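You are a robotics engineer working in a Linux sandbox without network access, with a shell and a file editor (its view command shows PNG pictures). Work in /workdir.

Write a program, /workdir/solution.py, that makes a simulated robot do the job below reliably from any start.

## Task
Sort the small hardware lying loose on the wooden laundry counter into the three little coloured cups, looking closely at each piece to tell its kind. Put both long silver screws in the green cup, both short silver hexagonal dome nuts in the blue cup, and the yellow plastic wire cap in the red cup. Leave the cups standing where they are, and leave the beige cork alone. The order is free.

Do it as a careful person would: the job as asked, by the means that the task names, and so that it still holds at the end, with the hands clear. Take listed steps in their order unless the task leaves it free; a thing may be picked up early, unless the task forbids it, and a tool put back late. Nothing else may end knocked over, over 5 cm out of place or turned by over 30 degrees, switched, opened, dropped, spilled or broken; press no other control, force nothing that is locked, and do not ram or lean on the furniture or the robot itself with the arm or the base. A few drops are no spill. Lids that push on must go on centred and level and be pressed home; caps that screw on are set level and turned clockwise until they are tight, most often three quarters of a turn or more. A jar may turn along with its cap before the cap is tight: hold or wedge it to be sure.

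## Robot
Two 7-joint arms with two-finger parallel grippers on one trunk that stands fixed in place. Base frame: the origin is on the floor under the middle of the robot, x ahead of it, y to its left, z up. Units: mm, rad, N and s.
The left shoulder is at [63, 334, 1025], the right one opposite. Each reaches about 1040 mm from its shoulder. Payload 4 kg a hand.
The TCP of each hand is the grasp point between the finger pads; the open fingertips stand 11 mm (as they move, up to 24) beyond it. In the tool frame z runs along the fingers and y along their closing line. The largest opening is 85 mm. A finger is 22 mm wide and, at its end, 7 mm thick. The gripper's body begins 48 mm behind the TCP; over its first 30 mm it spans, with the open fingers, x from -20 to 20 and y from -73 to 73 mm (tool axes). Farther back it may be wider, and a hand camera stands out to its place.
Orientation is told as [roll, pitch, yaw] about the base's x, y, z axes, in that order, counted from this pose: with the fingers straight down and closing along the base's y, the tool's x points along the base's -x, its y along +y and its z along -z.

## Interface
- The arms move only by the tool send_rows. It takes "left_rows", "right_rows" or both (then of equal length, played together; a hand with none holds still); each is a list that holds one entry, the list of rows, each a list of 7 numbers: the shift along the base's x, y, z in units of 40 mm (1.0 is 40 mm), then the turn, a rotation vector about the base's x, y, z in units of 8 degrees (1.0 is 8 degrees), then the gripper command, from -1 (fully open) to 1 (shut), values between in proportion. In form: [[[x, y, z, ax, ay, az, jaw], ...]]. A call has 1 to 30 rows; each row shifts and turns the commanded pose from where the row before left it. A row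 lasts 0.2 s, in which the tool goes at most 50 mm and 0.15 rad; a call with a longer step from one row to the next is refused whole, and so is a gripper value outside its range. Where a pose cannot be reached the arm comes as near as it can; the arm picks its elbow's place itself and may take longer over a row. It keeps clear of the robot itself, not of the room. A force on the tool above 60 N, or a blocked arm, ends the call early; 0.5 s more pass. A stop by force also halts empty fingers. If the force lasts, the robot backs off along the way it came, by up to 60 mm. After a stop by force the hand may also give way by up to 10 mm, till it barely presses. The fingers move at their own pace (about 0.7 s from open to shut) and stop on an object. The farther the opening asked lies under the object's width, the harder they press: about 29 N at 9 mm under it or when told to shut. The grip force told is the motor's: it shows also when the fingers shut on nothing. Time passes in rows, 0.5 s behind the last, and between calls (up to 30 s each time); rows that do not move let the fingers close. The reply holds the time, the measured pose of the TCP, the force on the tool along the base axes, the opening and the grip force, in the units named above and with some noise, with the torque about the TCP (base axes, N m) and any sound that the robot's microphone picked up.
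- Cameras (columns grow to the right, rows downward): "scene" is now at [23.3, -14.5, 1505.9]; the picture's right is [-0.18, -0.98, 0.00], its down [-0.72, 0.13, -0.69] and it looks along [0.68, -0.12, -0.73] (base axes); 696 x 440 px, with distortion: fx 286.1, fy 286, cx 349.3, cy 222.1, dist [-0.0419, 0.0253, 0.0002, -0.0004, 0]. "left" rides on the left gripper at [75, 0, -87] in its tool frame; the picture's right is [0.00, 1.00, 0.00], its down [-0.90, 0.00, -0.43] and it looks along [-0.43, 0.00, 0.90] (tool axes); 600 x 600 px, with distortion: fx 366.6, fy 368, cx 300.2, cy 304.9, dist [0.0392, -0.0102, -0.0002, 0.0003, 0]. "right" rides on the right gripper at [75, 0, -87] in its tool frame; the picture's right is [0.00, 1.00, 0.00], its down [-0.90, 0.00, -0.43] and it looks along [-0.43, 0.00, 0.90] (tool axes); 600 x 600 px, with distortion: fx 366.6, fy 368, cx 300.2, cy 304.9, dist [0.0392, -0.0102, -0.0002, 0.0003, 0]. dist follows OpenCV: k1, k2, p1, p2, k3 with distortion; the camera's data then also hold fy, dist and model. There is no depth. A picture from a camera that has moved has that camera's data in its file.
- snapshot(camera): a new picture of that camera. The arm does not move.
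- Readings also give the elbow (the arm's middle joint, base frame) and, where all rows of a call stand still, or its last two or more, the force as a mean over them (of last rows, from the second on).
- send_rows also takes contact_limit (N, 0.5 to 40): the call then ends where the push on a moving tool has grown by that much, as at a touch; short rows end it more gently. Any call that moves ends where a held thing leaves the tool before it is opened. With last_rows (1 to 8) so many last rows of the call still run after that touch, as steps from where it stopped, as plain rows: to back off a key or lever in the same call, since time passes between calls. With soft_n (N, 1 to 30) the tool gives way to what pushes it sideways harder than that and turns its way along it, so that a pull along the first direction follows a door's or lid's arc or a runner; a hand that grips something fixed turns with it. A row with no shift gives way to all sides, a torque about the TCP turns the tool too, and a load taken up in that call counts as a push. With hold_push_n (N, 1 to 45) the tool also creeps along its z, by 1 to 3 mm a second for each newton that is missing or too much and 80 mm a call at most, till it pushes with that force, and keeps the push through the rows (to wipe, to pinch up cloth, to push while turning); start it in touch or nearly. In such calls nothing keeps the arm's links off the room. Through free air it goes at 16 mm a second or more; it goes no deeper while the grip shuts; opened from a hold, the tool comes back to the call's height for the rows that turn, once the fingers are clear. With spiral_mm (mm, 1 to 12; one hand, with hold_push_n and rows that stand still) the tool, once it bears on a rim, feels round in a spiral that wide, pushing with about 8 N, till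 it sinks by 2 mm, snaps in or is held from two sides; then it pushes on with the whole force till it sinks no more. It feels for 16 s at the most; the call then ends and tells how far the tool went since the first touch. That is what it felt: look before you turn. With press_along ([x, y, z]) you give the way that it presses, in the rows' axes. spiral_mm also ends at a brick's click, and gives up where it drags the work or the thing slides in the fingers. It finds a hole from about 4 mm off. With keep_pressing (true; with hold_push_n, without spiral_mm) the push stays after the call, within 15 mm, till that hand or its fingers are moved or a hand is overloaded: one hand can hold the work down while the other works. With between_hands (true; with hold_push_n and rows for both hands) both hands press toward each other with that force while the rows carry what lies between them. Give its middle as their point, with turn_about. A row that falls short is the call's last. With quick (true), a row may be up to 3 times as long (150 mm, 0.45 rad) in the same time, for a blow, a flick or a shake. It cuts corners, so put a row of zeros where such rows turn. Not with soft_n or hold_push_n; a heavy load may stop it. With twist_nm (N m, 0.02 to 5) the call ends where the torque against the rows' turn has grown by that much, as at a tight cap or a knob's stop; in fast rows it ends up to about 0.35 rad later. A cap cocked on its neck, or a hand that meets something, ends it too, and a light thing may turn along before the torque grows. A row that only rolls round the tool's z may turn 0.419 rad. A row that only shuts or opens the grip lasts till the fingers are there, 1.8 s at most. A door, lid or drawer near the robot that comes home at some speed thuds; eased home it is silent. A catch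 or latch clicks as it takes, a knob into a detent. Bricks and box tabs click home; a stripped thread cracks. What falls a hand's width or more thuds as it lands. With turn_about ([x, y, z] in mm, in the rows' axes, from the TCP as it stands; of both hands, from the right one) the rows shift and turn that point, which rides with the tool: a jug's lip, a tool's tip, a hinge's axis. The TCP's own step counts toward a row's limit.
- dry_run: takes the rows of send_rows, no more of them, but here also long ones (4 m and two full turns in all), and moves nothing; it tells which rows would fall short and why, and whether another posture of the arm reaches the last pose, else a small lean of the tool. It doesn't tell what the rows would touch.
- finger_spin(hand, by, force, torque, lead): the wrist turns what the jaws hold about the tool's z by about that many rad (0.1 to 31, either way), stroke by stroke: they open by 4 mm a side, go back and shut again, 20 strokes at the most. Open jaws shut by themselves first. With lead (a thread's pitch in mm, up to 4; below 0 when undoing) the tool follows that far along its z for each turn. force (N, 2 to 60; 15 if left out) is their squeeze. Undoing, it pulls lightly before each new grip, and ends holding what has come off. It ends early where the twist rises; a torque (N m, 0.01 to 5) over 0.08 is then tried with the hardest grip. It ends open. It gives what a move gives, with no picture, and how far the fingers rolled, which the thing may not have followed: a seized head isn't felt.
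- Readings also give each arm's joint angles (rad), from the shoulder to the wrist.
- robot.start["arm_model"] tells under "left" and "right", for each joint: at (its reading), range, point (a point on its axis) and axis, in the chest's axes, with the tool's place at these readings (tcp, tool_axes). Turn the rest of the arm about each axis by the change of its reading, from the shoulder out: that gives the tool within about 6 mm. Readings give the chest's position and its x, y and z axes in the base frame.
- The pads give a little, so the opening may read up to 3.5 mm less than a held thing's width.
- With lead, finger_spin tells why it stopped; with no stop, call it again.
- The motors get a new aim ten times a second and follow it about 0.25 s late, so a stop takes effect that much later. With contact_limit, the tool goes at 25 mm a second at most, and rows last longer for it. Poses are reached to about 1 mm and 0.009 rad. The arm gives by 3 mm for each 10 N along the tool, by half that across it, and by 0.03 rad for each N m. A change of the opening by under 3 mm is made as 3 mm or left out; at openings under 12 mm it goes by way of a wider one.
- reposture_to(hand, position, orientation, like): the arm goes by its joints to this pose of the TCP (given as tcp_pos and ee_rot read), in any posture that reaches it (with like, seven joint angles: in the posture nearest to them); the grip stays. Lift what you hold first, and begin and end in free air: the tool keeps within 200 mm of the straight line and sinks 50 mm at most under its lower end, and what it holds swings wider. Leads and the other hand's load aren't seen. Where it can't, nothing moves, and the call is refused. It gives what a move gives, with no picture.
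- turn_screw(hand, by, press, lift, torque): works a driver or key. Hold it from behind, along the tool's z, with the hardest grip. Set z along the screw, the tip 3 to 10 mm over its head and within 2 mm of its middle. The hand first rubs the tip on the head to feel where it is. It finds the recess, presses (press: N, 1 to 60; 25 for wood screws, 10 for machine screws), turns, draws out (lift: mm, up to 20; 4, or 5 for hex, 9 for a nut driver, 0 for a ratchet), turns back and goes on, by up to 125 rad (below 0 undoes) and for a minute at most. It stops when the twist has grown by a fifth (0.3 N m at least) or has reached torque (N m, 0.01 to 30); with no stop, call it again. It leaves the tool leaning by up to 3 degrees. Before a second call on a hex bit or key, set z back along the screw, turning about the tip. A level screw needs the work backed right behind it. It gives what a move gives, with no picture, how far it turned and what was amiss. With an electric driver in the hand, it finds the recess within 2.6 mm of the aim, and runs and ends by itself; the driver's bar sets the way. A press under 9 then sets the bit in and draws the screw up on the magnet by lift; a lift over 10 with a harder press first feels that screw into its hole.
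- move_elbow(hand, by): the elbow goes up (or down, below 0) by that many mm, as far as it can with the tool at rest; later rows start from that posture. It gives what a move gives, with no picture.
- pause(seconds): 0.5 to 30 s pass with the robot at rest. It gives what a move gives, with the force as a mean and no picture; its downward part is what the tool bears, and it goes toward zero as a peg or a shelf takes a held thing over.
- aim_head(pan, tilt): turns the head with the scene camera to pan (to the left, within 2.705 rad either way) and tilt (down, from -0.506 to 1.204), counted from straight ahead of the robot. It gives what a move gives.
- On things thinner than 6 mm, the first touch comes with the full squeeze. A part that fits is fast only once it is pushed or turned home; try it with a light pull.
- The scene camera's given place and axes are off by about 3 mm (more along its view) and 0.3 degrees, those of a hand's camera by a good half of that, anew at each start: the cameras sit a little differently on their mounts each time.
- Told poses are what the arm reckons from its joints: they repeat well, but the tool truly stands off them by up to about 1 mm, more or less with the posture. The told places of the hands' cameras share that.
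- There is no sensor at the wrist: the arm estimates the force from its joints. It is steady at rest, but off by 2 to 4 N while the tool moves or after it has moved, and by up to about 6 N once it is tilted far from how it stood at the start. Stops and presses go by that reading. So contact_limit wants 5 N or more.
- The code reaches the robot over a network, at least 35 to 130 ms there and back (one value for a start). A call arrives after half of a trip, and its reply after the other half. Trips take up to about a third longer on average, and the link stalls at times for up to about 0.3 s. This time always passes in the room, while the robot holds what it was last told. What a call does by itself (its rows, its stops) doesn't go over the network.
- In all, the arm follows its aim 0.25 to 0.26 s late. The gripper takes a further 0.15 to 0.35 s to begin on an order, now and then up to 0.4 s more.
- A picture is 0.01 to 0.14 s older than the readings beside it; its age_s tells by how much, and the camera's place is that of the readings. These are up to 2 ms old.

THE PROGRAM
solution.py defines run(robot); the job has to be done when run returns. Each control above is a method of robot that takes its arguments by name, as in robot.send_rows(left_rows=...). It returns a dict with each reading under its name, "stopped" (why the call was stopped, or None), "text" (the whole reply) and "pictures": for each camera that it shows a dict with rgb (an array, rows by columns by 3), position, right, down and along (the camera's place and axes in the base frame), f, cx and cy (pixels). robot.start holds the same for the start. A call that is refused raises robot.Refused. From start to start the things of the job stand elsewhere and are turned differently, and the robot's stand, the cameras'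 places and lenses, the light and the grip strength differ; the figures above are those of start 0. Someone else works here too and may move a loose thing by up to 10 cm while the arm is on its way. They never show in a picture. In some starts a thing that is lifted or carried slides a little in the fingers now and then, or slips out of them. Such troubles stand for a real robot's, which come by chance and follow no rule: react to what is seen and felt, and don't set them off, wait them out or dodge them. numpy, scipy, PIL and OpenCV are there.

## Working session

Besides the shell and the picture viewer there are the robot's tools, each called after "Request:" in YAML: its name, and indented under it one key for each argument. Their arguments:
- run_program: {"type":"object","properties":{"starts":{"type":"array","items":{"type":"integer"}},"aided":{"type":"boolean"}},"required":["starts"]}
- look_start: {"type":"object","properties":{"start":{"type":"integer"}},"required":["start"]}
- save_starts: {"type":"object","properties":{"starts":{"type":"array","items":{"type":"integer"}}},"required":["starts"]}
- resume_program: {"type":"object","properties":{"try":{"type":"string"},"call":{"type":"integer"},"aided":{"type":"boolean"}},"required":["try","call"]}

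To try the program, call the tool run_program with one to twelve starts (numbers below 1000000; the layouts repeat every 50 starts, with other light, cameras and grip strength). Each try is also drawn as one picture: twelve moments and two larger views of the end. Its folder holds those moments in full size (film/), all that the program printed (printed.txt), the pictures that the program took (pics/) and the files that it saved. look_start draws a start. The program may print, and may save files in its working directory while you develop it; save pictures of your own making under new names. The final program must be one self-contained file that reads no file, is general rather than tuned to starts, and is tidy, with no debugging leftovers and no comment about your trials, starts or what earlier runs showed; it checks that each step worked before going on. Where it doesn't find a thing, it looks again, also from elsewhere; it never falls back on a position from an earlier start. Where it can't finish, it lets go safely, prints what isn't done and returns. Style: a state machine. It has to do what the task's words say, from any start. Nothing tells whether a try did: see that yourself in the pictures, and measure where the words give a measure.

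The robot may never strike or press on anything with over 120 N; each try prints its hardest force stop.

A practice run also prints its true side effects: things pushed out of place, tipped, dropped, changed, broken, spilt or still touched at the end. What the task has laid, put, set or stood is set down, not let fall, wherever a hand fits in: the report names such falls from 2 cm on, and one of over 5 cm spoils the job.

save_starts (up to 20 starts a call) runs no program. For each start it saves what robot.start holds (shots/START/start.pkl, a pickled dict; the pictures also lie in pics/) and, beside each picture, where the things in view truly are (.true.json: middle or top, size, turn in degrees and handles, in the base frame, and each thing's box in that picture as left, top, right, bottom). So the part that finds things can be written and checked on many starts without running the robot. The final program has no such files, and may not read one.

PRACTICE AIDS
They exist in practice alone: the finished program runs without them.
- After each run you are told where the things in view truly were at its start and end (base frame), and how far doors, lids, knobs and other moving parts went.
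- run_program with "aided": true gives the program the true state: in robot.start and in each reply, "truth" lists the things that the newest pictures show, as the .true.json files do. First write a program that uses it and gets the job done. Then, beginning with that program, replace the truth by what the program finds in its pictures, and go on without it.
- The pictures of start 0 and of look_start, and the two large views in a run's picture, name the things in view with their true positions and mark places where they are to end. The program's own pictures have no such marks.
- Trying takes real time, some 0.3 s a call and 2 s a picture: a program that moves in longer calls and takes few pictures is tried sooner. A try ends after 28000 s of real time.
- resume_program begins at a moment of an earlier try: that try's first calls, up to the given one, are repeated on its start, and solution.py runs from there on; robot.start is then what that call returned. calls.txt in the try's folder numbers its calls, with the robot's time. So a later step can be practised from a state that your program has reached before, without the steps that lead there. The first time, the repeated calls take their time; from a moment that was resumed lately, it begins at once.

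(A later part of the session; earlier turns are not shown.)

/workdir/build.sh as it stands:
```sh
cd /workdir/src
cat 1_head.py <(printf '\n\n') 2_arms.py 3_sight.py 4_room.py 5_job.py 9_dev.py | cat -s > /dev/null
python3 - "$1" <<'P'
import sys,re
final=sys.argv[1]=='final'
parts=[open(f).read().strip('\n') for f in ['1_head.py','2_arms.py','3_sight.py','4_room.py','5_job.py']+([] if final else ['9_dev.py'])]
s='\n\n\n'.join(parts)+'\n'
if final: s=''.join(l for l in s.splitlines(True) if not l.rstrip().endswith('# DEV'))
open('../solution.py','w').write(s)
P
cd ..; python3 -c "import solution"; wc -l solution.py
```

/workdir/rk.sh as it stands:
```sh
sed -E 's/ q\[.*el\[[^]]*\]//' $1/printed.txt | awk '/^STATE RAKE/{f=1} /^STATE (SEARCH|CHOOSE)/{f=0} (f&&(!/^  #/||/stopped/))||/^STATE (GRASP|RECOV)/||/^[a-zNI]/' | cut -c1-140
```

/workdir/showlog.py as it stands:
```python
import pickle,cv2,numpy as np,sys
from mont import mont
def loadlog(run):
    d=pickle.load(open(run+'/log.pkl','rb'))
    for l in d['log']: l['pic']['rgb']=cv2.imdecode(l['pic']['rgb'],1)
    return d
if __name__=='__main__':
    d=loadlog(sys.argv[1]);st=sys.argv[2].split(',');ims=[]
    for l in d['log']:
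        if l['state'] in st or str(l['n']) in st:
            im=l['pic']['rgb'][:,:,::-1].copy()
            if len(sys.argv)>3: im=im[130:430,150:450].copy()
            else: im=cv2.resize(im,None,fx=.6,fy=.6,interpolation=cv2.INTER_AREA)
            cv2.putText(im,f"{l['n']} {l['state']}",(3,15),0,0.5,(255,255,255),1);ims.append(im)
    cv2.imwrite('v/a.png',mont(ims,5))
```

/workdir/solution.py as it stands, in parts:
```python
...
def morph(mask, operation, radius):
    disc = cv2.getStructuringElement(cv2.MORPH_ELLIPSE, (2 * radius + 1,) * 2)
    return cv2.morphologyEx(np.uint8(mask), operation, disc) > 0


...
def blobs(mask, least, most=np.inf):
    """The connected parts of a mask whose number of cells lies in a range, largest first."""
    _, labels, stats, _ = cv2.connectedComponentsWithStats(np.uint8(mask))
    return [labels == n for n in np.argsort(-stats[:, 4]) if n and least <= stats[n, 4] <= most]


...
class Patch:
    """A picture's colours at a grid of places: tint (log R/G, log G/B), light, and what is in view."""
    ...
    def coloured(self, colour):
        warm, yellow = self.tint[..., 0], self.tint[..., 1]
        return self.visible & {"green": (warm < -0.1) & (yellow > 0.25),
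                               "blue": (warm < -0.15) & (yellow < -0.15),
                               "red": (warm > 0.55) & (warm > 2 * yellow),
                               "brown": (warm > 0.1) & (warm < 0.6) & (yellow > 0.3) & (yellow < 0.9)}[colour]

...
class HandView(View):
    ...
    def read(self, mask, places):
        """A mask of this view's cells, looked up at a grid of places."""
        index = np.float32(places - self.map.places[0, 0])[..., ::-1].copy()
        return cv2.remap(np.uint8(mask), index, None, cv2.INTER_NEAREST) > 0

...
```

Request:
run_program:
  starts: [115,121,122,123,124,125,126,127,128,129]
  aided: true

```text
start 115: the program ran to its end; ended at 266 s after 150 calls; force stops 0; side effects: none; picture: runs/031_start115/film.png
truly, at the start (base frame, mm): wood screw middle [527.0, -341.0, 903.0], turned 101.0 degrees; muffin cup middle [825.0, -159.0, 916.0], turned -174.0 degrees; wood screw middle [764.0, -79.0, 903.0], turned 26.0 degrees; cap nut middle [483.0, -174.0, 906.0], turned -70.0 degrees; muffin cup middle [694.0, -72.0, 916.0], turned 162.0 degrees; cap nut middle [517.0, -62.0, 906.0], turned -179.0 degrees; wire cap middle [567.0, -69.0, 911.0], turned 130.0 degrees; muffin cup middle [627.0, 106.0, 916.0], turned -32.0 degrees; cork middle [660.0, 266.0, 915.0], turned 90.0 degrees; empty root soda can middle [560.0, -510.0, 961.0], turned 120.0 degrees; nuts drawer middle [349.0, -622.0, 1162.0], slid to 0.0 (shut 0.0, open 100.0); shelf pins drawer middle [349.0, -622.0, 1229.0], slid to 0.0 (shut 0.0, open 100.0); felt pads drawer middle [349.0, -622.0, 1295.0], slid to 0.0 (shut 0.0, open 100.0)
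truly, at the end (base frame, mm): muffin cup middle [825.0, -159.0, 916.0], turned -174.0 degrees; cap nut middle [704.0, -63.0, 913.0], turned -64.0 degrees; muffin cup middle [694.0, -72.0, 916.0], turned 162.0 degrees; cap nut middle [691.0, -73.0, 910.0], turned 174.0 degrees; wire cap middle [639.0, 114.0, 917.0], turned 133.0 degrees; muffin cup middle [627.0, 106.0, 916.0], turned -32.0 degrees; shelf pins drawer middle [349.0, -622.0, 1229.0], slid to 0.0 (shut 0.0, open 100.0); nuts drawer middle [349.0, -622.0, 1162.0], slid to 0.0 (shut 0.0, open 100.0); magnets drawer middle [112.0, -623.0, 1162.0], slid to 0.0 (shut 0.0, open 100.0); empty root soda can middle [560.0, -510.0, 961.0], turned 120.0 degrees; wednesday morning slider middle [272.0, -681.0, 935.0], slid to 0.0 (shut 0.0, open 42.0); empty lime fizz can middle [560.0, -600.0, 961.0], turned 90.0 degrees; tuesday evening slider middle [170.0, -681.0, 967.0], slid to 0.0 (shut 0.0, open 42.0)
truly, parts that move: nuts drawer slides from 0 (shut) to 100 (open) mm: 0 at the start, 0 to 0 on the way, 0 at the end; shelf pins drawer slides from 0 (shut) to 100 (open) mm: 0 at the start, 0 to 0 on the way, 0 at the end; felt pads drawer slides from 0 (shut) to 100 (open) mm: 0 at the start, 0 to 0 on the way, 0 at the end; wednesday morning slider slides from 0 (shut) to 42 (open) mm: 0 at the start, 0 to 0 on the way, 0 at the end; left minus contact slides from 0 (shut) to 4 (open) mm: -0 at the start, -0 to -0 on the way, -0 at the end; right minus contact slides from 0 (shut) to 4 (open) mm: -0 at the start, -0 to -0 on the way, -0 at the end; peg drawer slides from 0 (shut) to 450 (open) mm: 0 at the start, 0 to 0 on the way, 0 at the end; iron heat dial turns from 0 (shut) to 270 (open) degrees: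 0 at the start, 0 to 0 on the way, 0 at the end

start 121: the program ran to its end; ended at 289 s after 163 calls; force stops 0; side effects: none; picture: runs/031_start121/film.png
truly, at the start (base frame, mm): wood screw middle [554.0, -117.0, 903.0], turned -117.0 degrees; muffin cup middle [719.0, -184.0, 916.0], turned 64.0 degrees; wood screw middle [597.0, -33.0, 903.0], turned -114.0 degrees; cap nut middle [500.0, -316.0, 906.0], turned -178.0 degrees; muffin cup middle [836.0, -17.0, 916.0], turned 177.0 degrees; cap nut middle [729.0, 3.0, 906.0], turned 70.0 degrees; wire cap middle [531.0, 152.0, 911.0], turned 161.0 degrees; muffin cup middle [714.0, 76.0, 916.0], turned 179.0 degrees; cork middle [660.0, 228.0, 915.0], turned 90.0 degrees
truly, at the end (base frame, mm): wood screw middle [721.0, -181.0, 912.0], turned -75.0 degrees; muffin cup middle [719.0, -184.0, 916.0], turned 64.0 degrees; wood screw middle [720.0, -186.0, 909.0], turned -78.0 degrees; muffin cup middle [836.0, -17.0, 916.0], turned 177.0 degrees; cap nut middle [842.0, -17.0, 910.0], turned 145.0 degrees; wire cap middle [711.0, 77.0, 909.0], turned 63.0 degrees; muffin cup middle [714.0, 76.0, 916.0], turned 178.0 degrees; cap nut middle [315.0, -650.0, 1155.0], turned -177.0 degrees; shelf pin middle [383.0, -650.0, 1217.0], turned 177.0 degrees; felt pad middle [383.0, -650.0, 1283.0], turned 178.0 degrees; shelf pins drawer middle [349.0, -673.0, 1229.0], slid to 0.0 (shut 0.0, open 100.0); nuts drawer middle [349.0, -673.0, 1162.0], slid to 0.0 (shut 0.0, open 100.0); felt pads drawer middle [349.0, -673.0, 1295.0], slid to 0.0 (shut 0.0, open 100.0); bumpers drawer middle [230.0, -673.0, 1162.0], slid to 0.0 (shut 0.0, open 100.0); screws drawer middle [349.0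, -673.0, 1362.0], slid to 0.0 (shut 0.0, open 100.0); empty root soda can middle [560.0, -560.0, 961.0], turned 120.0 degrees
truly, parts that move: shelf pins drawer slides from 0 (shut) to 100 (open) mm: 0 at the start, 0 to 0 on the way, 0 at the end; nuts drawer slides from 0 (shut) to 100 (open) mm: 0 at the start, 0 to 0 on the way, 0 at the end; felt pads drawer slides from 0 (shut) to 100 (open) mm: 0 at the start, 0 to 0 on the way, 0 at the end; bumpers drawer slides from 0 (shut) to 100 (open) mm: 0 at the start, 0 to 0 on the way, 0 at the end; screws drawer slides from 0 (shut) to 100 (open) mm: 0 at the start, 0 to 0 on the way, 0 at the end; left minus contact slides from 0 (shut) to 4 (open) mm: -0 at the start, -0 to -0 on the way, -0 at the end; right minus contact slides from 0 (shut) to 4 (open) mm: -0 at the start, -0 to -0 on the way, -0 at the end; peg drawer slides from 0 (shut) to 450 (open) mm: 0 at the start, 0 to 0 on the way, 0 at the end

start 122: the program ran to its end; ended at 253 s after 146 calls; force stops 0; side effects: none; picture: runs/031_start122/film.png
truly, at the start (base frame, mm): wood screw middle [782.0, -248.0, 903.0], turned 53.0 degrees; muffin cup middle [637.0, -220.0, 916.0], turned 16.0 degrees; wood screw middle [720.0, -9.0, 903.0], turned 141.0 degrees; cap nut middle [587.0, -321.0, 906.0], turned -161.0 degrees; muffin cup middle [780.0, -93.0, 916.0], turned 7.0 degrees; cap nut middle [484.0, 107.0, 906.0], turned -46.0 degrees; wire cap middle [544.0, 114.0, 911.0], turned -110.0 degrees; muffin cup middle [547.0, -67.0, 916.0], turned 119.0 degrees; empty root soda can middle [560.0, -510.0, 961.0], turned 120.0 degrees; cap nut middle [315.0, -600.0, 1155.0], turned -177.0 degrees; shelf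 pin middle [383.0, -600.0, 1217.0], turned 177.0 degrees; shelf pin middle [315.0, -600.0, 1217.0], turned 176.0 degrees; nuts drawer middle [349.0, -622.0, 1162.0], slid to 0.0 (shut 0.0, open 100.0); cork middle [660.0, 128.0, 915.0], turned 90.0 degrees; felt pad middle [383.0, -600.0, 1283.0], turned 178.0 degrees; shelf pins drawer middle [349.0, -622.0, 1229.0], slid to 0.0 (shut 0.0, open 100.0)
truly, at the end (base frame, mm): muffin cup middle [637.0, -220.0, 916.0], turned 16.0 degrees; cap nut middle [784.0, -81.0, 911.0], turned -8.0 degrees; muffin cup middle [780.0, -93.0, 916.0], turned 6.0 degrees; cap nut middle [783.0, -97.0, 910.0], turned -42.0 degrees; wire cap middle [548.0, -67.0, 915.0], turned -122.0 degrees; muffin cup middle [547.0, -67.0, 916.0], turned 119.0 degrees; shelf pin middle [383.0, -600.0, 1217.0], turned 177.0 degrees; shelf pins drawer middle [349.0, -622.0, 1229.0], slid to 0.0 (shut 0.0, open 100.0); nuts drawer middle [349.0, -622.0, 1162.0], slid to 0.0 (shut 0.0, open 100.0); felt pads drawer middle [349.0, -622.0, 1295.0], slid to 0.0 (shut 0.0, open 100.0); magnets drawer middle [112.0, -623.0, 1162.0], slid to 0.0 (shut 0.0, open 100.0); empty root soda can middle [560.0, -510.0, 961.0], turned 120.0 degrees; empty lime fizz can middle [560.0, -600.0, 961.0], turned 90.0 degrees; wednesday morning slider middle [272.0, -681.0, 935.0], slid to 0.0 (shut 0.0, open 42.0); tuesday evening slider middle [170.0, -681.0, 967.0], slid to 0.0 (shut 0.0, open 42.0)
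truly, parts that move: nuts drawer slides from 0 (shut) to 100 (open) mm: 0 at the start, 0 to 0 on the way, 0 at the end; shelf pins drawer slides from 0 (shut) to 100 (open) mm: 0 at the start, 0 to 0 on the way, 0 at the end; felt pads drawer slides from 0 (shut) to 100 (open) mm: 0 at the start, 0 to 0 on the way, 0 at the end; wednesday morning slider slides from 0 (shut) to 42 (open) mm: 0 at the start, 0 to 0 on the way, 0 at the end; left minus contact slides from 0 (shut) to 4 (open) mm: -0 at the start, -0 to -0 on the way, -0 at the end; right minus contact slides from 0 (shut) to 4 (open) mm: -0 at the start, -0 to -0 on the way, -0 at the end; peg drawer slides from 0 (shut) to 450 (open) mm: 0 at the start, 0 to 0 on the way, 0 at the end; iron heat dial turns from 0 (shut) to 270 (open) degrees: 0 at the start, 0 to 0 on the way, 0 at the end

start 123: the program ran to its end; ended at 269 s after 150 calls; force stops 0; side effects: none; picture: runs/031_start123/film.png
truly, at the start (base frame, mm): wood screw middle [543.0, -334.0, 903.0], turned 74.0 degrees; muffin cup middle [856.0, -352.0, 916.0], turned -173.0 degrees; wood screw middle [750.0, -77.0, 903.0], turned -4.0 degrees; cap nut middle [505.0, -264.0, 906.0], turned 44.0 degrees; muffin cup middle [824.0, -264.0, 916.0], turned 150.0 degrees; cap nut middle [609.0, 129.0, 906.0], turned 85.0 degrees; wire cap middle [501.0, -160.0, 911.0], turned 154.0 degrees; muffin cup middle [627.0, -167.0, 916.0], turned 145.0 degrees; felt pad middle [383.0, -600.0, 1283.0], turned 178.0 degrees; nuts drawer middle [349.0, -622.0, 1162.0], slid to 0.0 (shut 0.0, open 100.0); shelf pins drawer middle [349.0, -622.0, 1229.0], slid to 0.0 (shut 0.0, open 100.0); spare drawer knob middle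 [264.0, -600.0, 1292.0], turned 175.0 degrees; felt pad middle [349.0, -618.0, 1283.0], turned 179.0 degrees; empty root soda can middle [560.0, -510.0, 961.0], turned 120.0 degrees; bumpers drawer middle [230.0, -622.0, 1162.0], slid to 0.0 (shut 0.0, open 100.0); felt pads drawer middle [349.0, -622.0, 1295.0], slid to 0.0 (shut 0.0, open 100.0)
truly, at the end (base frame, mm): muffin cup middle [856.0, -351.0, 916.0], turned -174.0 degrees; muffin cup middle [824.0, -263.0, 916.0], turned 150.0 degrees; cap nut middle [829.0, -266.0, 910.0], turned 62.0 degrees; wire cap middle [628.0, -165.0, 915.0], turned 151.0 degrees; muffin cup middle [627.0, -167.0, 916.0], turned 145.0 degrees; cap nut middle [315.0, -600.0, 1155.0], turned -177.0 degrees; felt pad middle [315.0, -600.0, 1283.0], turned 177.0 degrees; felt pad middle [383.0, -600.0, 1283.0], turned 178.0 degrees; shelf pins drawer middle [349.0, -622.0, 1229.0], slid to 0.0 (shut 0.0, open 100.0); felt pad middle [349.0, -618.0, 1283.0], turned 179.0 degrees; nuts drawer middle [349.0, -622.0, 1162.0], slid to 0.0 (shut 0.0, open 100.0); door bumper middle [196.0, -600.0, 1153.0], turned 178.0 degrees; wire caps drawer middle [230.0, -622.0, 1229.0], slid to 0.0 (shut 0.0, open 100.0); felt pads drawer middle [349.0, -622.0, 1295.0], slid to 0.0 (shut 0.0, open 100.0); bumpers drawer middle [230.0, -622.0, 1162.0], slid to 0.0 (shut 0.0, open 100.0); knobs drawer middle [230.0, -622.0, 1295.0], slid to 0.0 (shut 0.0, open 100.0)
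truly, parts that move: nuts drawer slides from 0 (shut) to 100 (open) mm: 0 at the start, 0 to 0 on the way, 0 at the end; shelf pins drawer slides from 0 (shut) to 100 (open) mm: 0 at the start, 0 to 0 on the way, 0 at the end; bumpers drawer slides from 0 (shut) to 100 (open) mm: 0 at the start, 0 to 0 on the way, 0 at the end; felt pads drawer slides from 0 (shut) to 100 (open) mm: 0 at the start, 0 to 0 on the way, 0 at the end; wire caps drawer slides from 0 (shut) to 100 (open) mm: 0 at the start, 0 to 0 on the way, 0 at the end; left minus contact slides from 0 (shut) to 4 (open) mm: -0 at the start, -0 to -0 on the way, -0 at the end; right minus contact slides from 0 (shut) to 4 (open) mm: -0 at the start, -0 to -0 on the way, -0 at the end; peg drawer slides from 0 (shut) to 450 (open) mm: 0 at the start, 0 to 0 on the way, 0 at the end

start 124: the program ran to its end; ended at 253 s after 146 calls; force stops 0; side effects: none; picture: runs/031_start124/film.png
truly, at the start (base frame, mm): wood screw middle [534.0, -389.0, 903.0], turned 131.0 degrees; muffin cup middle [812.0, -311.0, 916.0], turned 66.0 degrees; wood screw middle [478.0, -259.0, 903.0], turned -75.0 degrees; cap nut middle [507.0, -107.0, 906.0], turned -13.0 degrees; muffin cup middle [776.0, -180.0, 916.0], turned -96.0 degrees; cap nut middle [503.0, 47.0, 906.0], turned -85.0 degrees; wire cap middle [667.0, 34.0, 911.0], turned 46.0 degrees; muffin cup middle [758.0, -28.0, 916.0], turned -115.0 degrees; cork middle [660.0, 166.0, 915.0], turned 90.0 degrees; empty root soda can middle [560.0, -560.0, 961.0], turned 120.0 degrees; cap nut middle [315.0, -650.0, 1155.0], turned -177.0 degrees; door bumper middle [264.0, -650.0, 1153.0], turned 177.0 degrees; nuts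 drawer middle [349.0, -673.0, 1162.0], slid to 0.0 (shut 0.0, open 100.0); felt pad middle [383.0, -650.0, 1283.0], turned 178.0 degrees; felt pad middle [315.0, -650.0, 1283.0], turned 177.0 degrees; shelf pins drawer middle [349.0, -673.0, 1229.0], slid to 0.0 (shut 0.0, open 100.0)
truly, at the end (base frame, mm): muffin cup middle [812.0, -311.0, 916.0], turned 66.0 degrees; cap nut middle [789.0, -174.0, 914.0], turned -39.0 degrees; muffin cup middle [776.0, -180.0, 916.0], turned -96.0 degrees; cap nut middle [777.0, -182.0, 910.0], turned -109.0 degrees; wire cap middle [764.0, -25.0, 915.0], turned 5.0 degrees; muffin cup middle [758.0, -28.0, 916.0], turned -115.0 degrees; shelf pin middle [315.0, -650.0, 1217.0], turned 176.0 degrees; cap nut middle [315.0, -650.0, 1155.0], turned -177.0 degrees; door bumper middle [264.0, -650.0, 1153.0], turned 177.0 degrees; felt pad middle [383.0, -650.0, 1283.0], turned 178.0 degrees; shelf pins drawer middle [349.0, -673.0, 1229.0], slid to 0.0 (shut 0.0, open 100.0); nuts drawer middle [349.0, -673.0, 1162.0], slid to 0.0 (shut 0.0, open 100.0); wire caps drawer middle [230.0, -673.0, 1229.0], slid to 0.0 (shut 0.0, open 100.0); felt pads drawer middle [349.0, -673.0, 1295.0], slid to 0.0 (shut 0.0, open 100.0); bumpers drawer middle [230.0, -673.0, 1162.0], slid to 0.0 (shut 0.0, open 100.0); screws drawer middle [349.0, -673.0, 1362.0], slid to 0.0 (shut 0.0, open 100.0)
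truly, parts that move: nuts drawer slides from 0 (shut) to 100 (open) mm: 0 at the start, 0 to 0 on the way, 0 at the end; shelf pins drawer slides from 0 (shut) to 100 (open) mm: 0 at the start, 0 to 0 on the way, 0 at the end; bumpers drawer slides from 0 (shut) to 100 (open) mm: 0 at the start, 0 to 0 on the way, 0 at the end; wire caps drawer slides from 0 (shut) to 100 (open) mm: 0 at the start, 0 to 0 on the way, 0 at the end; left minus contact slides from 0 (shut) to 4 (open) mm: -0 at the start, -0 to -0 on the way, -0 at the end; right minus contact slides from 0 (shut) to 4 (open) mm: -0 at the start, -0 to -0 on the way, -0 at the end; peg drawer slides from 0 (shut) to 450 (open) mm: 0 at the start, 0 to 0 on the way, 0 at the end; iron heat dial turns from 0 (shut) to 270 (open) degrees: 0 at the start, 0 to 0 on the way, 0 at the end

start 125: the program ran to its end; ended at 241 s after 142 calls; force stops 0; side effects: none; picture: runs/031_start125/film.png
truly, at the start (base frame, mm): wood screw middle [495.0, -31.0, 903.0], turned -40.0 degrees; muffin cup middle [601.0, -312.0, 916.0], turned 12.0 degrees; wood screw middle [443.0, -80.0, 903.0], turned -49.0 degrees; cap nut middle [592.0, -486.0, 906.0], turned -136.0 degrees; muffin cup middle [647.0, -206.0, 916.0], turned -119.0 degrees; cap nut middle [495.0, 24.0, 906.0], turned 151.0 degrees; wire cap middle [451.0, -219.0, 911.0], turned 79.0 degrees; muffin cup middle [578.0, -44.0, 916.0], turned -16.0 degrees; empty root soda can middle [510.0, -560.0, 961.0], turned 120.0 degrees; cork middle [538.0, 130.0, 915.0], turned 90.0 degrees; shelf pin middle [333.0, -650.0, 1217.0], turned 177.0 degrees; cap nut middle [265.0, -650.0, 1155.0], turned -177.0 degrees; nuts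 drawer middle [299.0, -672.0, 1162.0], slid to 0.0 (shut 0.0, open 100.0); felt pad middle [333.0, -650.0, 1283.0], turned 178.0 degrees; shelf pins drawer middle [299.0, -672.0, 1229.0], slid to 0.0 (shut 0.0, open 100.0); empty lime fizz can middle [510.0, -650.0, 961.0], turned 90.0 degrees
truly, at the end (base frame, mm): wood screw middle [601.0, -312.0, 907.0], turned -80.0 degrees; muffin cup middle [601.0, -312.0, 916.0], turned 12.0 degrees; wood screw middle [603.0, -307.0, 911.0], turned -116.0 degrees; cap nut middle [660.0, -206.0, 911.0], turned -46.0 degrees; muffin cup middle [648.0, -205.0, 916.0], turned -119.0 degrees; cap nut middle [642.0, -206.0, 910.0], turned 100.0 degrees; wire cap middle [579.0, -42.0, 915.0], turned 91.0 degrees; muffin cup middle [578.0, -44.0, 916.0], turned -16.0 degrees; empty root soda can middle [510.0, -560.0, 961.0], turned 120.0 degrees; empty lime fizz can middle [510.0, -650.0, 961.0], turned 90.0 degrees
truly, parts that move: nuts drawer slides from 0 (shut) to 100 (open) mm: 0 at the start, 0 to 0 on the way, 0 at the end; shelf pins drawer slides from 0 (shut) to 100 (open) mm: 0 at the start, 0 to 0 on the way, 0 at the end; felt pads drawer slides from 0 (shut) to 100 (open) mm: 0 at the start, 0 to 0 on the way, 0 at the end; bumpers drawer slides from 0 (shut) to 100 (open) mm: 0 at the start, 0 to 0 on the way, 0 at the end; sunday morning slider slides from 0 (shut) to 42 (open) mm: 0 at the start, 0 to 0 on the way, 0 at the end; left minus contact slides from 0 (shut) to 4 (open) mm: -0 at the start, -0 to -0 on the way, -0 at the end; thursday evening slider slides from 0 (shut) to 42 (open) mm: 0 at the start, 0 to 0 on the way, 0 at the end; friday evening slider slides from 0 (shut) to 42 (open)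 mm: 0 at the start, 0 to 0 on the way, 0 at the end

start 126: the program ran to its end; ended at 249 s after 146 calls; force stops 0; side effects: none; picture: runs/031_start126/film.png
truly, at the start (base frame, mm): wood screw middle [588.0, -261.0, 903.0], turned -32.0 degrees; muffin cup middle [740.0, -259.0, 916.0], turned 81.0 degrees; wood screw middle [554.0, -412.0, 903.0], turned 4.0 degrees; cap nut middle [484.0, -322.0, 906.0], turned -70.0 degrees; muffin cup middle [812.0, -136.0, 916.0], turned 94.0 degrees; cap nut middle [565.0, -127.0, 906.0], turned 0.0 degrees; wire cap middle [525.0, -144.0, 911.0], turned 162.0 degrees; muffin cup middle [711.0, -39.0, 916.0], turned -134.0 degrees; cap nut middle [315.0, -600.0, 1155.0], turned -177.0 degrees; nuts drawer middle [349.0, -622.0, 1162.0], slid to 0.0 (shut 0.0, open 100.0); felt pad middle [383.0, -600.0, 1283.0], turned 178.0 degrees; shelf pins drawer middle [349.0, -622.0, 1229.0], slid to 0.0 (shut 0.0, open 100.0); felt pad middle [315.0, -600.0, 1283.0], turned 177.0 degrees; felt pad middle [349.0, -618.0, 1283.0], turned 179.0 degrees; felt pads drawer middle [349.0, -622.0, 1295.0], slid to 0.0 (shut 0.0, open 100.0); spare drawer knob middle [264.0, -600.0, 1292.0], turned 175.0 degrees
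truly, at the end (base frame, mm): muffin cup middle [740.0, -259.0, 916.0], turned 81.0 degrees; muffin cup middle [812.0, -136.0, 916.0], turned 94.0 degrees; wire cap middle [716.0, -36.0, 915.0], turned 159.0 degrees; muffin cup middle [711.0, -39.0, 916.0], turned -134.0 degrees; felt pad middle [315.0, -600.0, 1283.0], turned 177.0 degrees; door bumper middle [264.0, -600.0, 1153.0], turned 177.0 degrees; felt pad middle [383.0, -600.0, 1283.0], turned 178.0 degrees; shelf pins drawer middle [349.0, -622.0, 1229.0], slid to 0.0 (shut 0.0, open 100.0); felt pad middle [349.0, -618.0, 1283.0], turned 179.0 degrees; nuts drawer middle [349.0, -622.0, 1162.0], slid to 0.0 (shut 0.0, open 100.0); wire caps drawer middle [230.0, -622.0, 1229.0], slid to 0.0 (shut 0.0, open 100.0); felt pads drawer middle [349.0, -622.0, 1295.0], slid to 0.0 (shut 0.0, open 100.0); bumpers drawer middle [230.0, -622.0, 1162.0], slid to 0.0 (shut 0.0, open 100.0); knobs drawer middle [230.0, -622.0, 1295.0], slid to 0.0 (shut 0.0, open 100.0); screws drawer middle [349.0, -622.0, 1362.0], slid to 0.0 (shut 0.0, open 100.0); magnets drawer middle [112.0, -623.0, 1162.0], slid to 0.0 (shut 0.0, open 100.0)
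truly, parts that move: nuts drawer slides from 0 (shut) to 100 (open) mm: 0 at the start, 0 to 0 on the way, 0 at the end; shelf pins drawer slides from 0 (shut) to 100 (open) mm: 0 at the start, 0 to 0 on the way, 0 at the end; felt pads drawer slides from 0 (shut) to 100 (open) mm: 0 at the start, 0 to 0 on the way, 0 at the end; wire caps drawer slides from 0 (shut) to 100 (open) mm: 0 at the start, 0 to 0 on the way, 0 at the end; left minus contact slides from 0 (shut) to 4 (open) mm: -0 at the start, -0 to -0 on the way, -0 at the end; right minus contact slides from 0 (shut) to 4 (open) mm: -0 at the start, -0 to -0 on the way, -0 at the end; peg drawer slides from 0 (shut) to 450 (open) mm: 0 at the start, 0 to 0 on the way, 0 at the end; iron heat dial turns from 0 (shut) to 270 (open) degrees: 0 at the start, 0 to 0 on the way, 0 at the end

start 127: the program ran to its end; ended at 226 s after 142 calls; force stops 0; side effects: none; picture: runs/031_start127/film.png
truly, at the start (base frame, mm): wood screw middle [484.0, -218.0, 903.0], turned -3.0 degrees; muffin cup middle [567.0, -286.0, 916.0], turned 132.0 degrees; wood screw middle [381.0, -278.0, 903.0], turned 20.0 degrees; cap nut middle [526.0, -469.0, 906.0], turned 127.0 degrees; muffin cup middle [565.0, -134.0, 916.0], turned -75.0 degrees; cap nut middle [475.0, 151.0, 906.0], turned -5.0 degrees; wire cap middle [362.0, -142.0, 911.0], turned -167.0 degrees; muffin cup middle [375.0, -54.0, 916.0], turned -21.0 degrees; empty root soda can middle [410.0, -560.0, 961.0], turned 120.0 degrees; cork middle [429.0, 130.0, 915.0], turned 90.0 degrees; nuts drawer middle [199.0, -673.0, 1162.0], slid to 0.0 (shut 0.0, open 100.0); empty lime fizz can middle [410.0, -650.0, 961.0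], turned 90.0 degrees; rechargeable battery middle [570.0, -521.0, 907.0], turned 90.0 degrees; tea towel middle [750.0, -351.0, 1257.0], its own corners [[765.0, -497.0, 1171.0], [765.0, -227.0, 1146.0], [724.0, -208.0, 1161.0], [742.0, -485.0, 1145.0]], 15% lying open; rechargeable battery middle [570.0, -556.0, 907.0], turned 98.0 degrees; rechargeable battery middle [570.0, -591.0, 907.0], turned 106.0 degrees
truly, at the end (base frame, mm): wood screw middle [566.0, -287.0, 907.0], turned -81.0 degrees; muffin cup middle [567.0, -286.0, 916.0], turned 131.0 degrees; wood screw middle [570.0, -279.0, 912.0], turned -21.0 degrees; cap nut middle [575.0, -126.0, 913.0], turned 133.0 degrees; muffin cup middle [565.0, -134.0, 916.0], turned -75.0 degrees; cap nut middle [562.0, -135.0, 910.0], turned -9.0 degrees; wire cap middle [377.0, -53.0, 915.0], turned -151.0 degrees; muffin cup middle [375.0, -54.0, 916.0], turned -21.0 degrees; empty root soda can middle [410.0, -560.0, 961.0], turned 120.0 degrees; laundry basket middle [600.0, 565.0, 985.0], turned 90.0 degrees; empty lime fizz can middle [410.0, -650.0, 961.0], turned 90.0 degrees; cork middle [429.0, 130.0, 915.0], turned 90.0 degrees; rechargeable battery middle [570.0, -521.0, 907.0], turned 90.0 degrees; tea towel middle [750.0, -351.0, 1257.0], its own corners [[765.0, -497.0, 1171.0], [765.0, -227.0, 1146.0], [724.0, -208.0, 1161.0], [742.0, -485.0, 1145.0]], 15% lying open
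truly, parts that move: nuts drawer slides from 0 (shut) to 100 (open) mm: 0 at the start, 0 to 0 on the way, 0 at the end; left minus contact slides from 0 (shut) to 4 (open) mm: -0 at the start, -0 to -0 on the way, -0 at the end; thursday evening slider slides from 0 (shut) to 42 (open) mm: 0 at the start, 0 to 0 on the way, 0 at the end; right minus contact slides from 0 (shut) to 4 (open) mm: -0 at the start, -0 to -0 on the way, -0 at the end; peg drawer slides from 0 (shut) to 450 (open) mm: 0 at the start, 0 to 0 on the way, 0 at the end; iron heat dial turns from 0 (shut) to 270 (open) degrees: 0 at the start, 0 to 0 on the way, 0 at the end; tumble dryer start button slides from 0 (shut) to 2 (open) mm: -0 at the start, -0 to -0 on the way, -0 at the end; tumble dryer power button slides from 0 (shut) to 2 (open) mm: -0 at the start, -0 to -0 on the way, -0 at the end

start 128: the program ran to its end; ended at 246 s after 146 calls; force stops 0; side effects: none; picture: runs/031_start128/film.png
truly, at the start (base frame, mm): muffin cup middle [860.0, -406.0, 916.0], turned -166.0 degrees; wood screw middle [591.0, -43.0, 903.0], turned -33.0 degrees; cap nut middle [595.0, -410.0, 906.0], turned 8.0 degrees; muffin cup middle [731.0, -298.0, 916.0], turned 5.0 degrees; cap nut middle [799.0, -143.0, 906.0], turned 28.0 degrees; wire cap middle [561.0, -162.0, 911.0], turned -178.0 degrees; muffin cup middle [704.0, -135.0, 916.0], turned -13.0 degrees; nuts drawer middle [399.0, -622.0, 1162.0], slid to 0.0 (shut 0.0, open 100.0); bumpers drawer middle [280.0, -622.0, 1162.0], slid to 0.0 (shut 0.0, open 100.0); empty root soda can middle [610.0, -510.0, 961.0], turned 120.0 degrees; wire caps drawer middle [280.0, -622.0, 1229.0], slid to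 0.0 (shut 0.0, open 100.0); empty lime fizz can middle [610.0, -600.0, 961.0], turned 90.0 degrees; magnets drawer middle [162.0, -622.0, 1162.0], slid to 0.0 (shut 0.0, open 100.0); corks drawer middle [162.0, -622.0, 1229.0], slid to 0.0 (shut 0.0, open 100.0); friday morning slider middle [322.0, -681.0, 871.0], slid to 0.0 (shut 0.0, open 42.0); monday evening slider middle [178.0, -681.0, 999.0], slid to 42.0 (shut 0.0, open 42.0)
truly, at the end (base frame, mm): muffin cup middle [860.0, -406.0, 916.0], turned -166.0 degrees; wood screw middle [861.0, -404.0, 910.0], turned -98.0 degrees; cap nut middle [744.0, -296.0, 914.0], turned 72.0 degrees; muffin cup middle [731.0, -298.0, 916.0], turned 5.0 degrees; wire cap middle [705.0, -134.0, 915.0], turned -172.0 degrees; muffin cup middle [704.0, -135.0, 916.0], turned -13.0 degrees; door bumper middle [246.0, -600.0, 1153.0], turned 178.0 degrees; felt pad middle [365.0, -600.0, 1283.0], turned 177.0 degrees; wire caps drawer middle [280.0, -622.0, 1229.0], slid to 0.0 (shut 0.0, open 100.0); bumpers drawer middle [280.0, -622.0, 1162.0], slid to 0.0 (shut 0.0, open 100.0); knobs drawer middle [280.0, -622.0, 1295.0], slid to 0.0 (shut 0.0, open 100.0); shelf pins drawer middle [399.0, -622.0, 1229.0], slid to 0.0 (shut 0.0, open 100.0); felt pad middle [399.0, -618.0, 1283.0], turned 179.0 degrees; nuts drawer middle [399.0, -622.0, 1162.0], slid to 0.0 (shut 0.0, open 100.0); felt pads drawer middle [399.0, -622.0, 1295.0], slid to 0.0 (shut 0.0, open 100.0); magnets drawer middle [162.0, -622.0, 1162.0], slid to 0.0 (shut 0.0, open 100.0)
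truly, parts that move: nuts drawer slides from 0 (shut) to 100 (open) mm: 0 at the start, 0 to 0 on the way, 0 at the end; bumpers drawer slides from 0 (shut) to 100 (open) mm: 0 at the start, 0 to 0 on the way, 0 at the end; wire caps drawer slides from 0 (shut) to 100 (open) mm: 0 at the start, 0 to 0 on the way, 0 at the end; magnets drawer slides from 0 (shut) to 100 (open) mm: 0 at the start, 0 to 0 on the way, 0 at the end; corks drawer slides from 0 (shut) to 100 (open) mm: 0 at the start, 0 to 0 on the way, 0 at the end; friday morning slider slides from 0 (shut) to 42 (open) mm: 0 at the start, 0 to 0 on the way, 0 at the end; monday evening slider slides from 0 (shut) to 42 (open) mm: 42 at the start, 42 to 42 on the way, 42 at the end; knobs drawer slides from 0 (shut) to 100 (open) mm: 0 at the start, 0 to 0 on the way, 0 at the end

start 129: the program ran to its end; ended at 259 s after 146 calls; force stops 0; side effects: none; picture: runs/031_start129/film.png
truly, at the start (base frame, mm): wood screw middle [753.0, -189.0, 903.0], turned -63.0 degrees; muffin cup middle [575.0, -203.0, 916.0], turned 27.0 degrees; wood screw middle [543.0, 70.0, 903.0], turned 128.0 degrees; cap nut middle [636.0, -441.0, 906.0], turned 100.0 degrees; muffin cup middle [774.0, -102.0, 916.0], turned -47.0 degrees; cap nut middle [666.0, 128.0, 906.0], turned 49.0 degrees; wire cap middle [528.0, 166.0, 911.0], turned 85.0 degrees; muffin cup middle [648.0, -42.0, 916.0], turned 154.0 degrees; empty root soda can middle [610.0, -510.0, 961.0], turned 120.0 degrees; cork middle [650.0, 180.0, 915.0], turned 90.0 degrees; nuts drawer middle [399.0, -623.0, 1162.0], slid to 0.0 (shut 0.0, open 100.0); shelf pins drawer middle [399.0, -623.0, 1229.0], slid to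 0.0 (shut 0.0, open 100.0)
truly, at the end (base frame, mm): wood screw middle [574.0, -208.0, 910.0], turned 149.0 degrees; muffin cup middle [575.0, -203.0, 916.0], turned 27.0 degrees; wood screw middle [575.0, -200.0, 909.0], turned 108.0 degrees; muffin cup middle [774.0, -102.0, 916.0], turned -47.0 degrees; cap nut middle [772.0, -99.0, 910.0], turned -43.0 degrees; wire cap middle [660.0, -49.0, 916.0], turned 65.0 degrees; muffin cup middle [648.0, -42.0, 916.0], turned 154.0 degrees; spare drawer knob middle [314.0, -600.0, 1292.0], turned 175.0 degrees; felt pad middle [365.0, -600.0, 1283.0], turned 177.0 degrees; door bumper middle [246.0, -600.0, 1153.0], turned 178.0 degrees; wire caps drawer middle [280.0, -623.0, 1229.0], slid to 0.0 (shut 0.0, open 100.0); bumpers drawer middle [280.0, -623.0, 1162.0], slid to 0.0 (shut 0.0, open 100.0); knobs drawer middle [280.0, -623.0, 1295.0], slid to 0.0 (shut 0.0, open 100.0); shelf pins drawer middle [399.0, -623.0, 1229.0], slid to 0.0 (shut 0.0, open 100.0); felt pad middle [433.0, -600.0, 1283.0], turned 178.0 degrees; felt pad middle [399.0, -618.0, 1283.0], turned 179.0 degrees
truly, parts that move: nuts drawer slides from 0 (shut) to 100 (open) mm: 0 at the start, 0 to 0 on the way, 0 at the end; shelf pins drawer slides from 0 (shut) to 100 (open) mm: 0 at the start, 0 to 0 on the way, 0 at the end; bumpers drawer slides from 0 (shut) to 100 (open) mm: 0 at the start, 0 to 0 on the way, 0 at the end; felt pads drawer slides from 0 (shut) to 100 (open) mm: 0 at the start, 0 to 0 on the way, 0 at the end; wednesday morning slider slides from 0 (shut) to 42 (open) mm: 0 at the start, 0 to 0 on the way, 0 at the end; wire caps drawer slides from 0 (shut) to 100 (open) mm: 0 at the start, 0 to 0 on the way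, 0 at the end; knobs drawer slides from 0 (shut) to 100 (open) mm: 0 at the start, 0 to 0 on the way, 0 at the end; left minus contact slides from 0 (shut) to 4 (open) mm: -0 at the start, -0 to -0 on the way, -0 at the end
```

```bash
cd /workdir && python3 chk.py 'runs/031*' 2>&1 | tail -60
```

```text
== 031_start115 falls [16.0, 14.2, 15.8, 16.0, 15.4] tries 5 search 0 carry 5 setdown 0 norefine 0 areas ['219', '265', '160', '346', '298']
     in cups [[('nut', 13, 13), ('nut', 3, 10)], [('cap', 14, 17)], [('screw', 7, 13), ('screw', 1, 8)]]
== 031_start121 falls [14.2, 15.2, 11.5, 11.1, 22.1] tries 6 search 0 carry 6 setdown 0 norefine 0 areas ['215', '217', '171', '287', '294']
     carry: stopped in row 9 (left hand): the held thing left the tool; the commanded pose is now the measured one
       #36 send t78.8 l [697.2, 82.3, 970.1] w0.0 stopped in row 9 (left hand): the held thing left the tool; the commanded pose is now the measured one 
     in cups [[('cap', 3, 9)], [('nut', 15, 21), ('nut', 6, 10)], [('screw', 3, 12), ('screw', 2, 9)]]
== 031_start122 falls [12.5, 17.0, 12.1, 10.9, 17.0] tries 5 search 0 carry 5 setdown 0 norefine 0 areas ['115', '250', '178', '342', '400']
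     in cups [[('cap', 1, 15)], [('nut', 12, 11), ('nut', 5, 10)], [('screw', 5, 10), ('screw', 1, 7)]]
== 031_start123 falls [17.5, 15.0, 12.2, 17.5, 19.2] tries 5 search 0 carry 5 setdown 0 norefine 0 areas ['242', '126', '104', '341', '266']
     in cups [[('nut', 12, 13), ('nut', 5, 10)], [('screw', 7, 11), ('screw', 1, 10)], [('cap', 2, 15)]]
== 031_start124 falls [16.8, 14.3, 17.5, 11.8, 14.7] tries 5 search 0 carry 5 setdown 0 norefine 0 areas ['221', '94', '360', '184', '296']
     in cups [[('nut', 14, 14), ('nut', 2, 10)], [('cap', 6, 15)], [('screw', 5, 12), ('screw', 1, 7)]]
== 031_start125 falls [15.3, 11.9, 12.0, 11.9, 15.9] tries 5 search 0 carry 5 setdown 0 norefine 0 areas ['214', '180', '264', '99', '341']
     in cups [[('nut', 12, 11), ('nut', 6, 10)], [('screw', 0, 7), ('screw', 5, 11)], [('cap', 2, 15)]]
== 031_start126 falls [16.6, 13.9, 11.3, 19.4, 11.7] tries 5 search 0 carry 5 setdown 0 norefine 0 areas ['230', '103', '223', '386', '394']
     in cups [[('nut', 15, 19), ('nut', 4, 10)], [('cap', 5, 15)], [('screw', 2, 10), ('screw', 3, 12)]]
== 031_start127 falls [15.9, 12.7, 11.0, 12.6, 16.5] tries 5 search 0 carry 5 setdown 0 norefine 0 areas ['227', '104', '185', '390', '359']
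     in cups [[('nut', 12, 13), ('nut', 3, 10)], [('cap', 2, 15)], [('screw', 1, 7), ('screw', 7, 12)]]
== 031_start128 falls [12.0, 16.4, 13.7, 16.5, 15.6] tries 5 search 0 carry 5 setdown 0 norefine 0 areas ['177', '216', '104', '374', '422']
     in cups [[('screw', 5, 11), ('screw', 2, 10)], [('nut', 13, 14), ('nut', 7, 10)], [('cap', 1, 15)]]
== 031_start129 falls [12.4, 15.0, 11.3, 10.5, 17.6] tries 5 search 0 carry 5 setdown 0 norefine 0 areas ['252', '204', '167', '354', '319']
     in cups [[('cap', 13, 16)], [('nut', 12, 13), ('nut', 3, 10)], [('screw', 5, 10), ('screw', 3, 9)]]
```

```bash
cd /workdir && bash build.sh final && grep -n -i -E "DEV|truth|open\(|pickle|traceback|dbg" solution.py; python3 -m pyflakes solution.py 2>/dev/null; cp solution.py old/final_v1.py; md5sum solution.py; cat runs/031_start129/pics/$(ls runs/031_start129/pics | grep json | tail -1)
cat > verify.py <<'P'
import sys, glob, json, cv2, numpy as np
import solution as S
rows=[]
for run in sorted(glob.glob(sys.argv[1]), key=lambda r:(r[:8],int(r.split('start')[1]))):
    pics=sorted(p for p in glob.glob(run+'/pics/*.png') if 'scene' not in p and 'true' not in p)
    found={}
    for p in pics[::-1]:
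        if len(found)==3: break
        im=cv2.imread(p); lg=np.log(cv2.GaussianBlur(im[...,::-1].astype(np.float32),(0,0),0.8)+10)
        pa=S.Patch(None,np.dstack([lg,np.ones(lg.shape[:2])]))
        for c in S.CUPS:
            if c in found: continue
            for b in S.blobs(S.morph(pa.coloured(c),cv2.MORPH_CLOSE,2),2500,14000):
                ys,xs=np.nonzero(b); w,h=np.ptp(xs),np.ptp(ys); cx,cy=int(xs.mean()),int(ys.mean())
                hull=cv2.contourArea(cv2.convexHull(np.c_[xs,ys].astype(np.int32)))
                if 0.8<w/h<1.25 and hull>0.72*w*h and 130<cx<470 and 90<cy<400 and b.sum()>0.7*hull:
                    t=cv2.resize(im[cy-70:cy+70,cx-70:cx+70],(200,200),interpolation=cv2.INTER_CUBIC)
                    t=np.uint8(255*(t/255)**0.75)
                    cv2.putText(t,run.split('start')[1]+' '+p.split('/')[-1][:5],(2,14),0,0.5,(255,255,255),1)
                    found[c]=t; break
    rows.append(np.hstack([found.get(c,np.zeros((200,200,3),np.uint8)) for c in S.CUPS]))
    print(run, '|', ' / '.join(l[:140] for l in open(run+'/printed.txt').read().splitlines() if not l.startswith((' ','STATE','END'))))
if len(rows)%2: rows.append(np.zeros_like(rows[0]))
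n=len(rows)//2
cv2.imwrite('v/verify.png',np.hstack([np.vstack(rows[:n]),np.vstack(rows[n:])]))
P
```

```text
1226 solution.py
6de57c1683da5d8abc2ce4e508cb65ea  solution.py
{"position": [773.9, -100.4, 1171.6], "right": [-0.0005, -1.0, -0.0065], "down": [-0.98, -0.0008, 0.199], "along": [-0.199, 0.0065, -0.98], "f": 366.6, "cx": 300.2, "cy": 304.9, "fy": 368.0, "dist": [0.0392, -0.0102, -0.0002, 0.0003, 0], "model": "radial", "age_s": 0.021}
```

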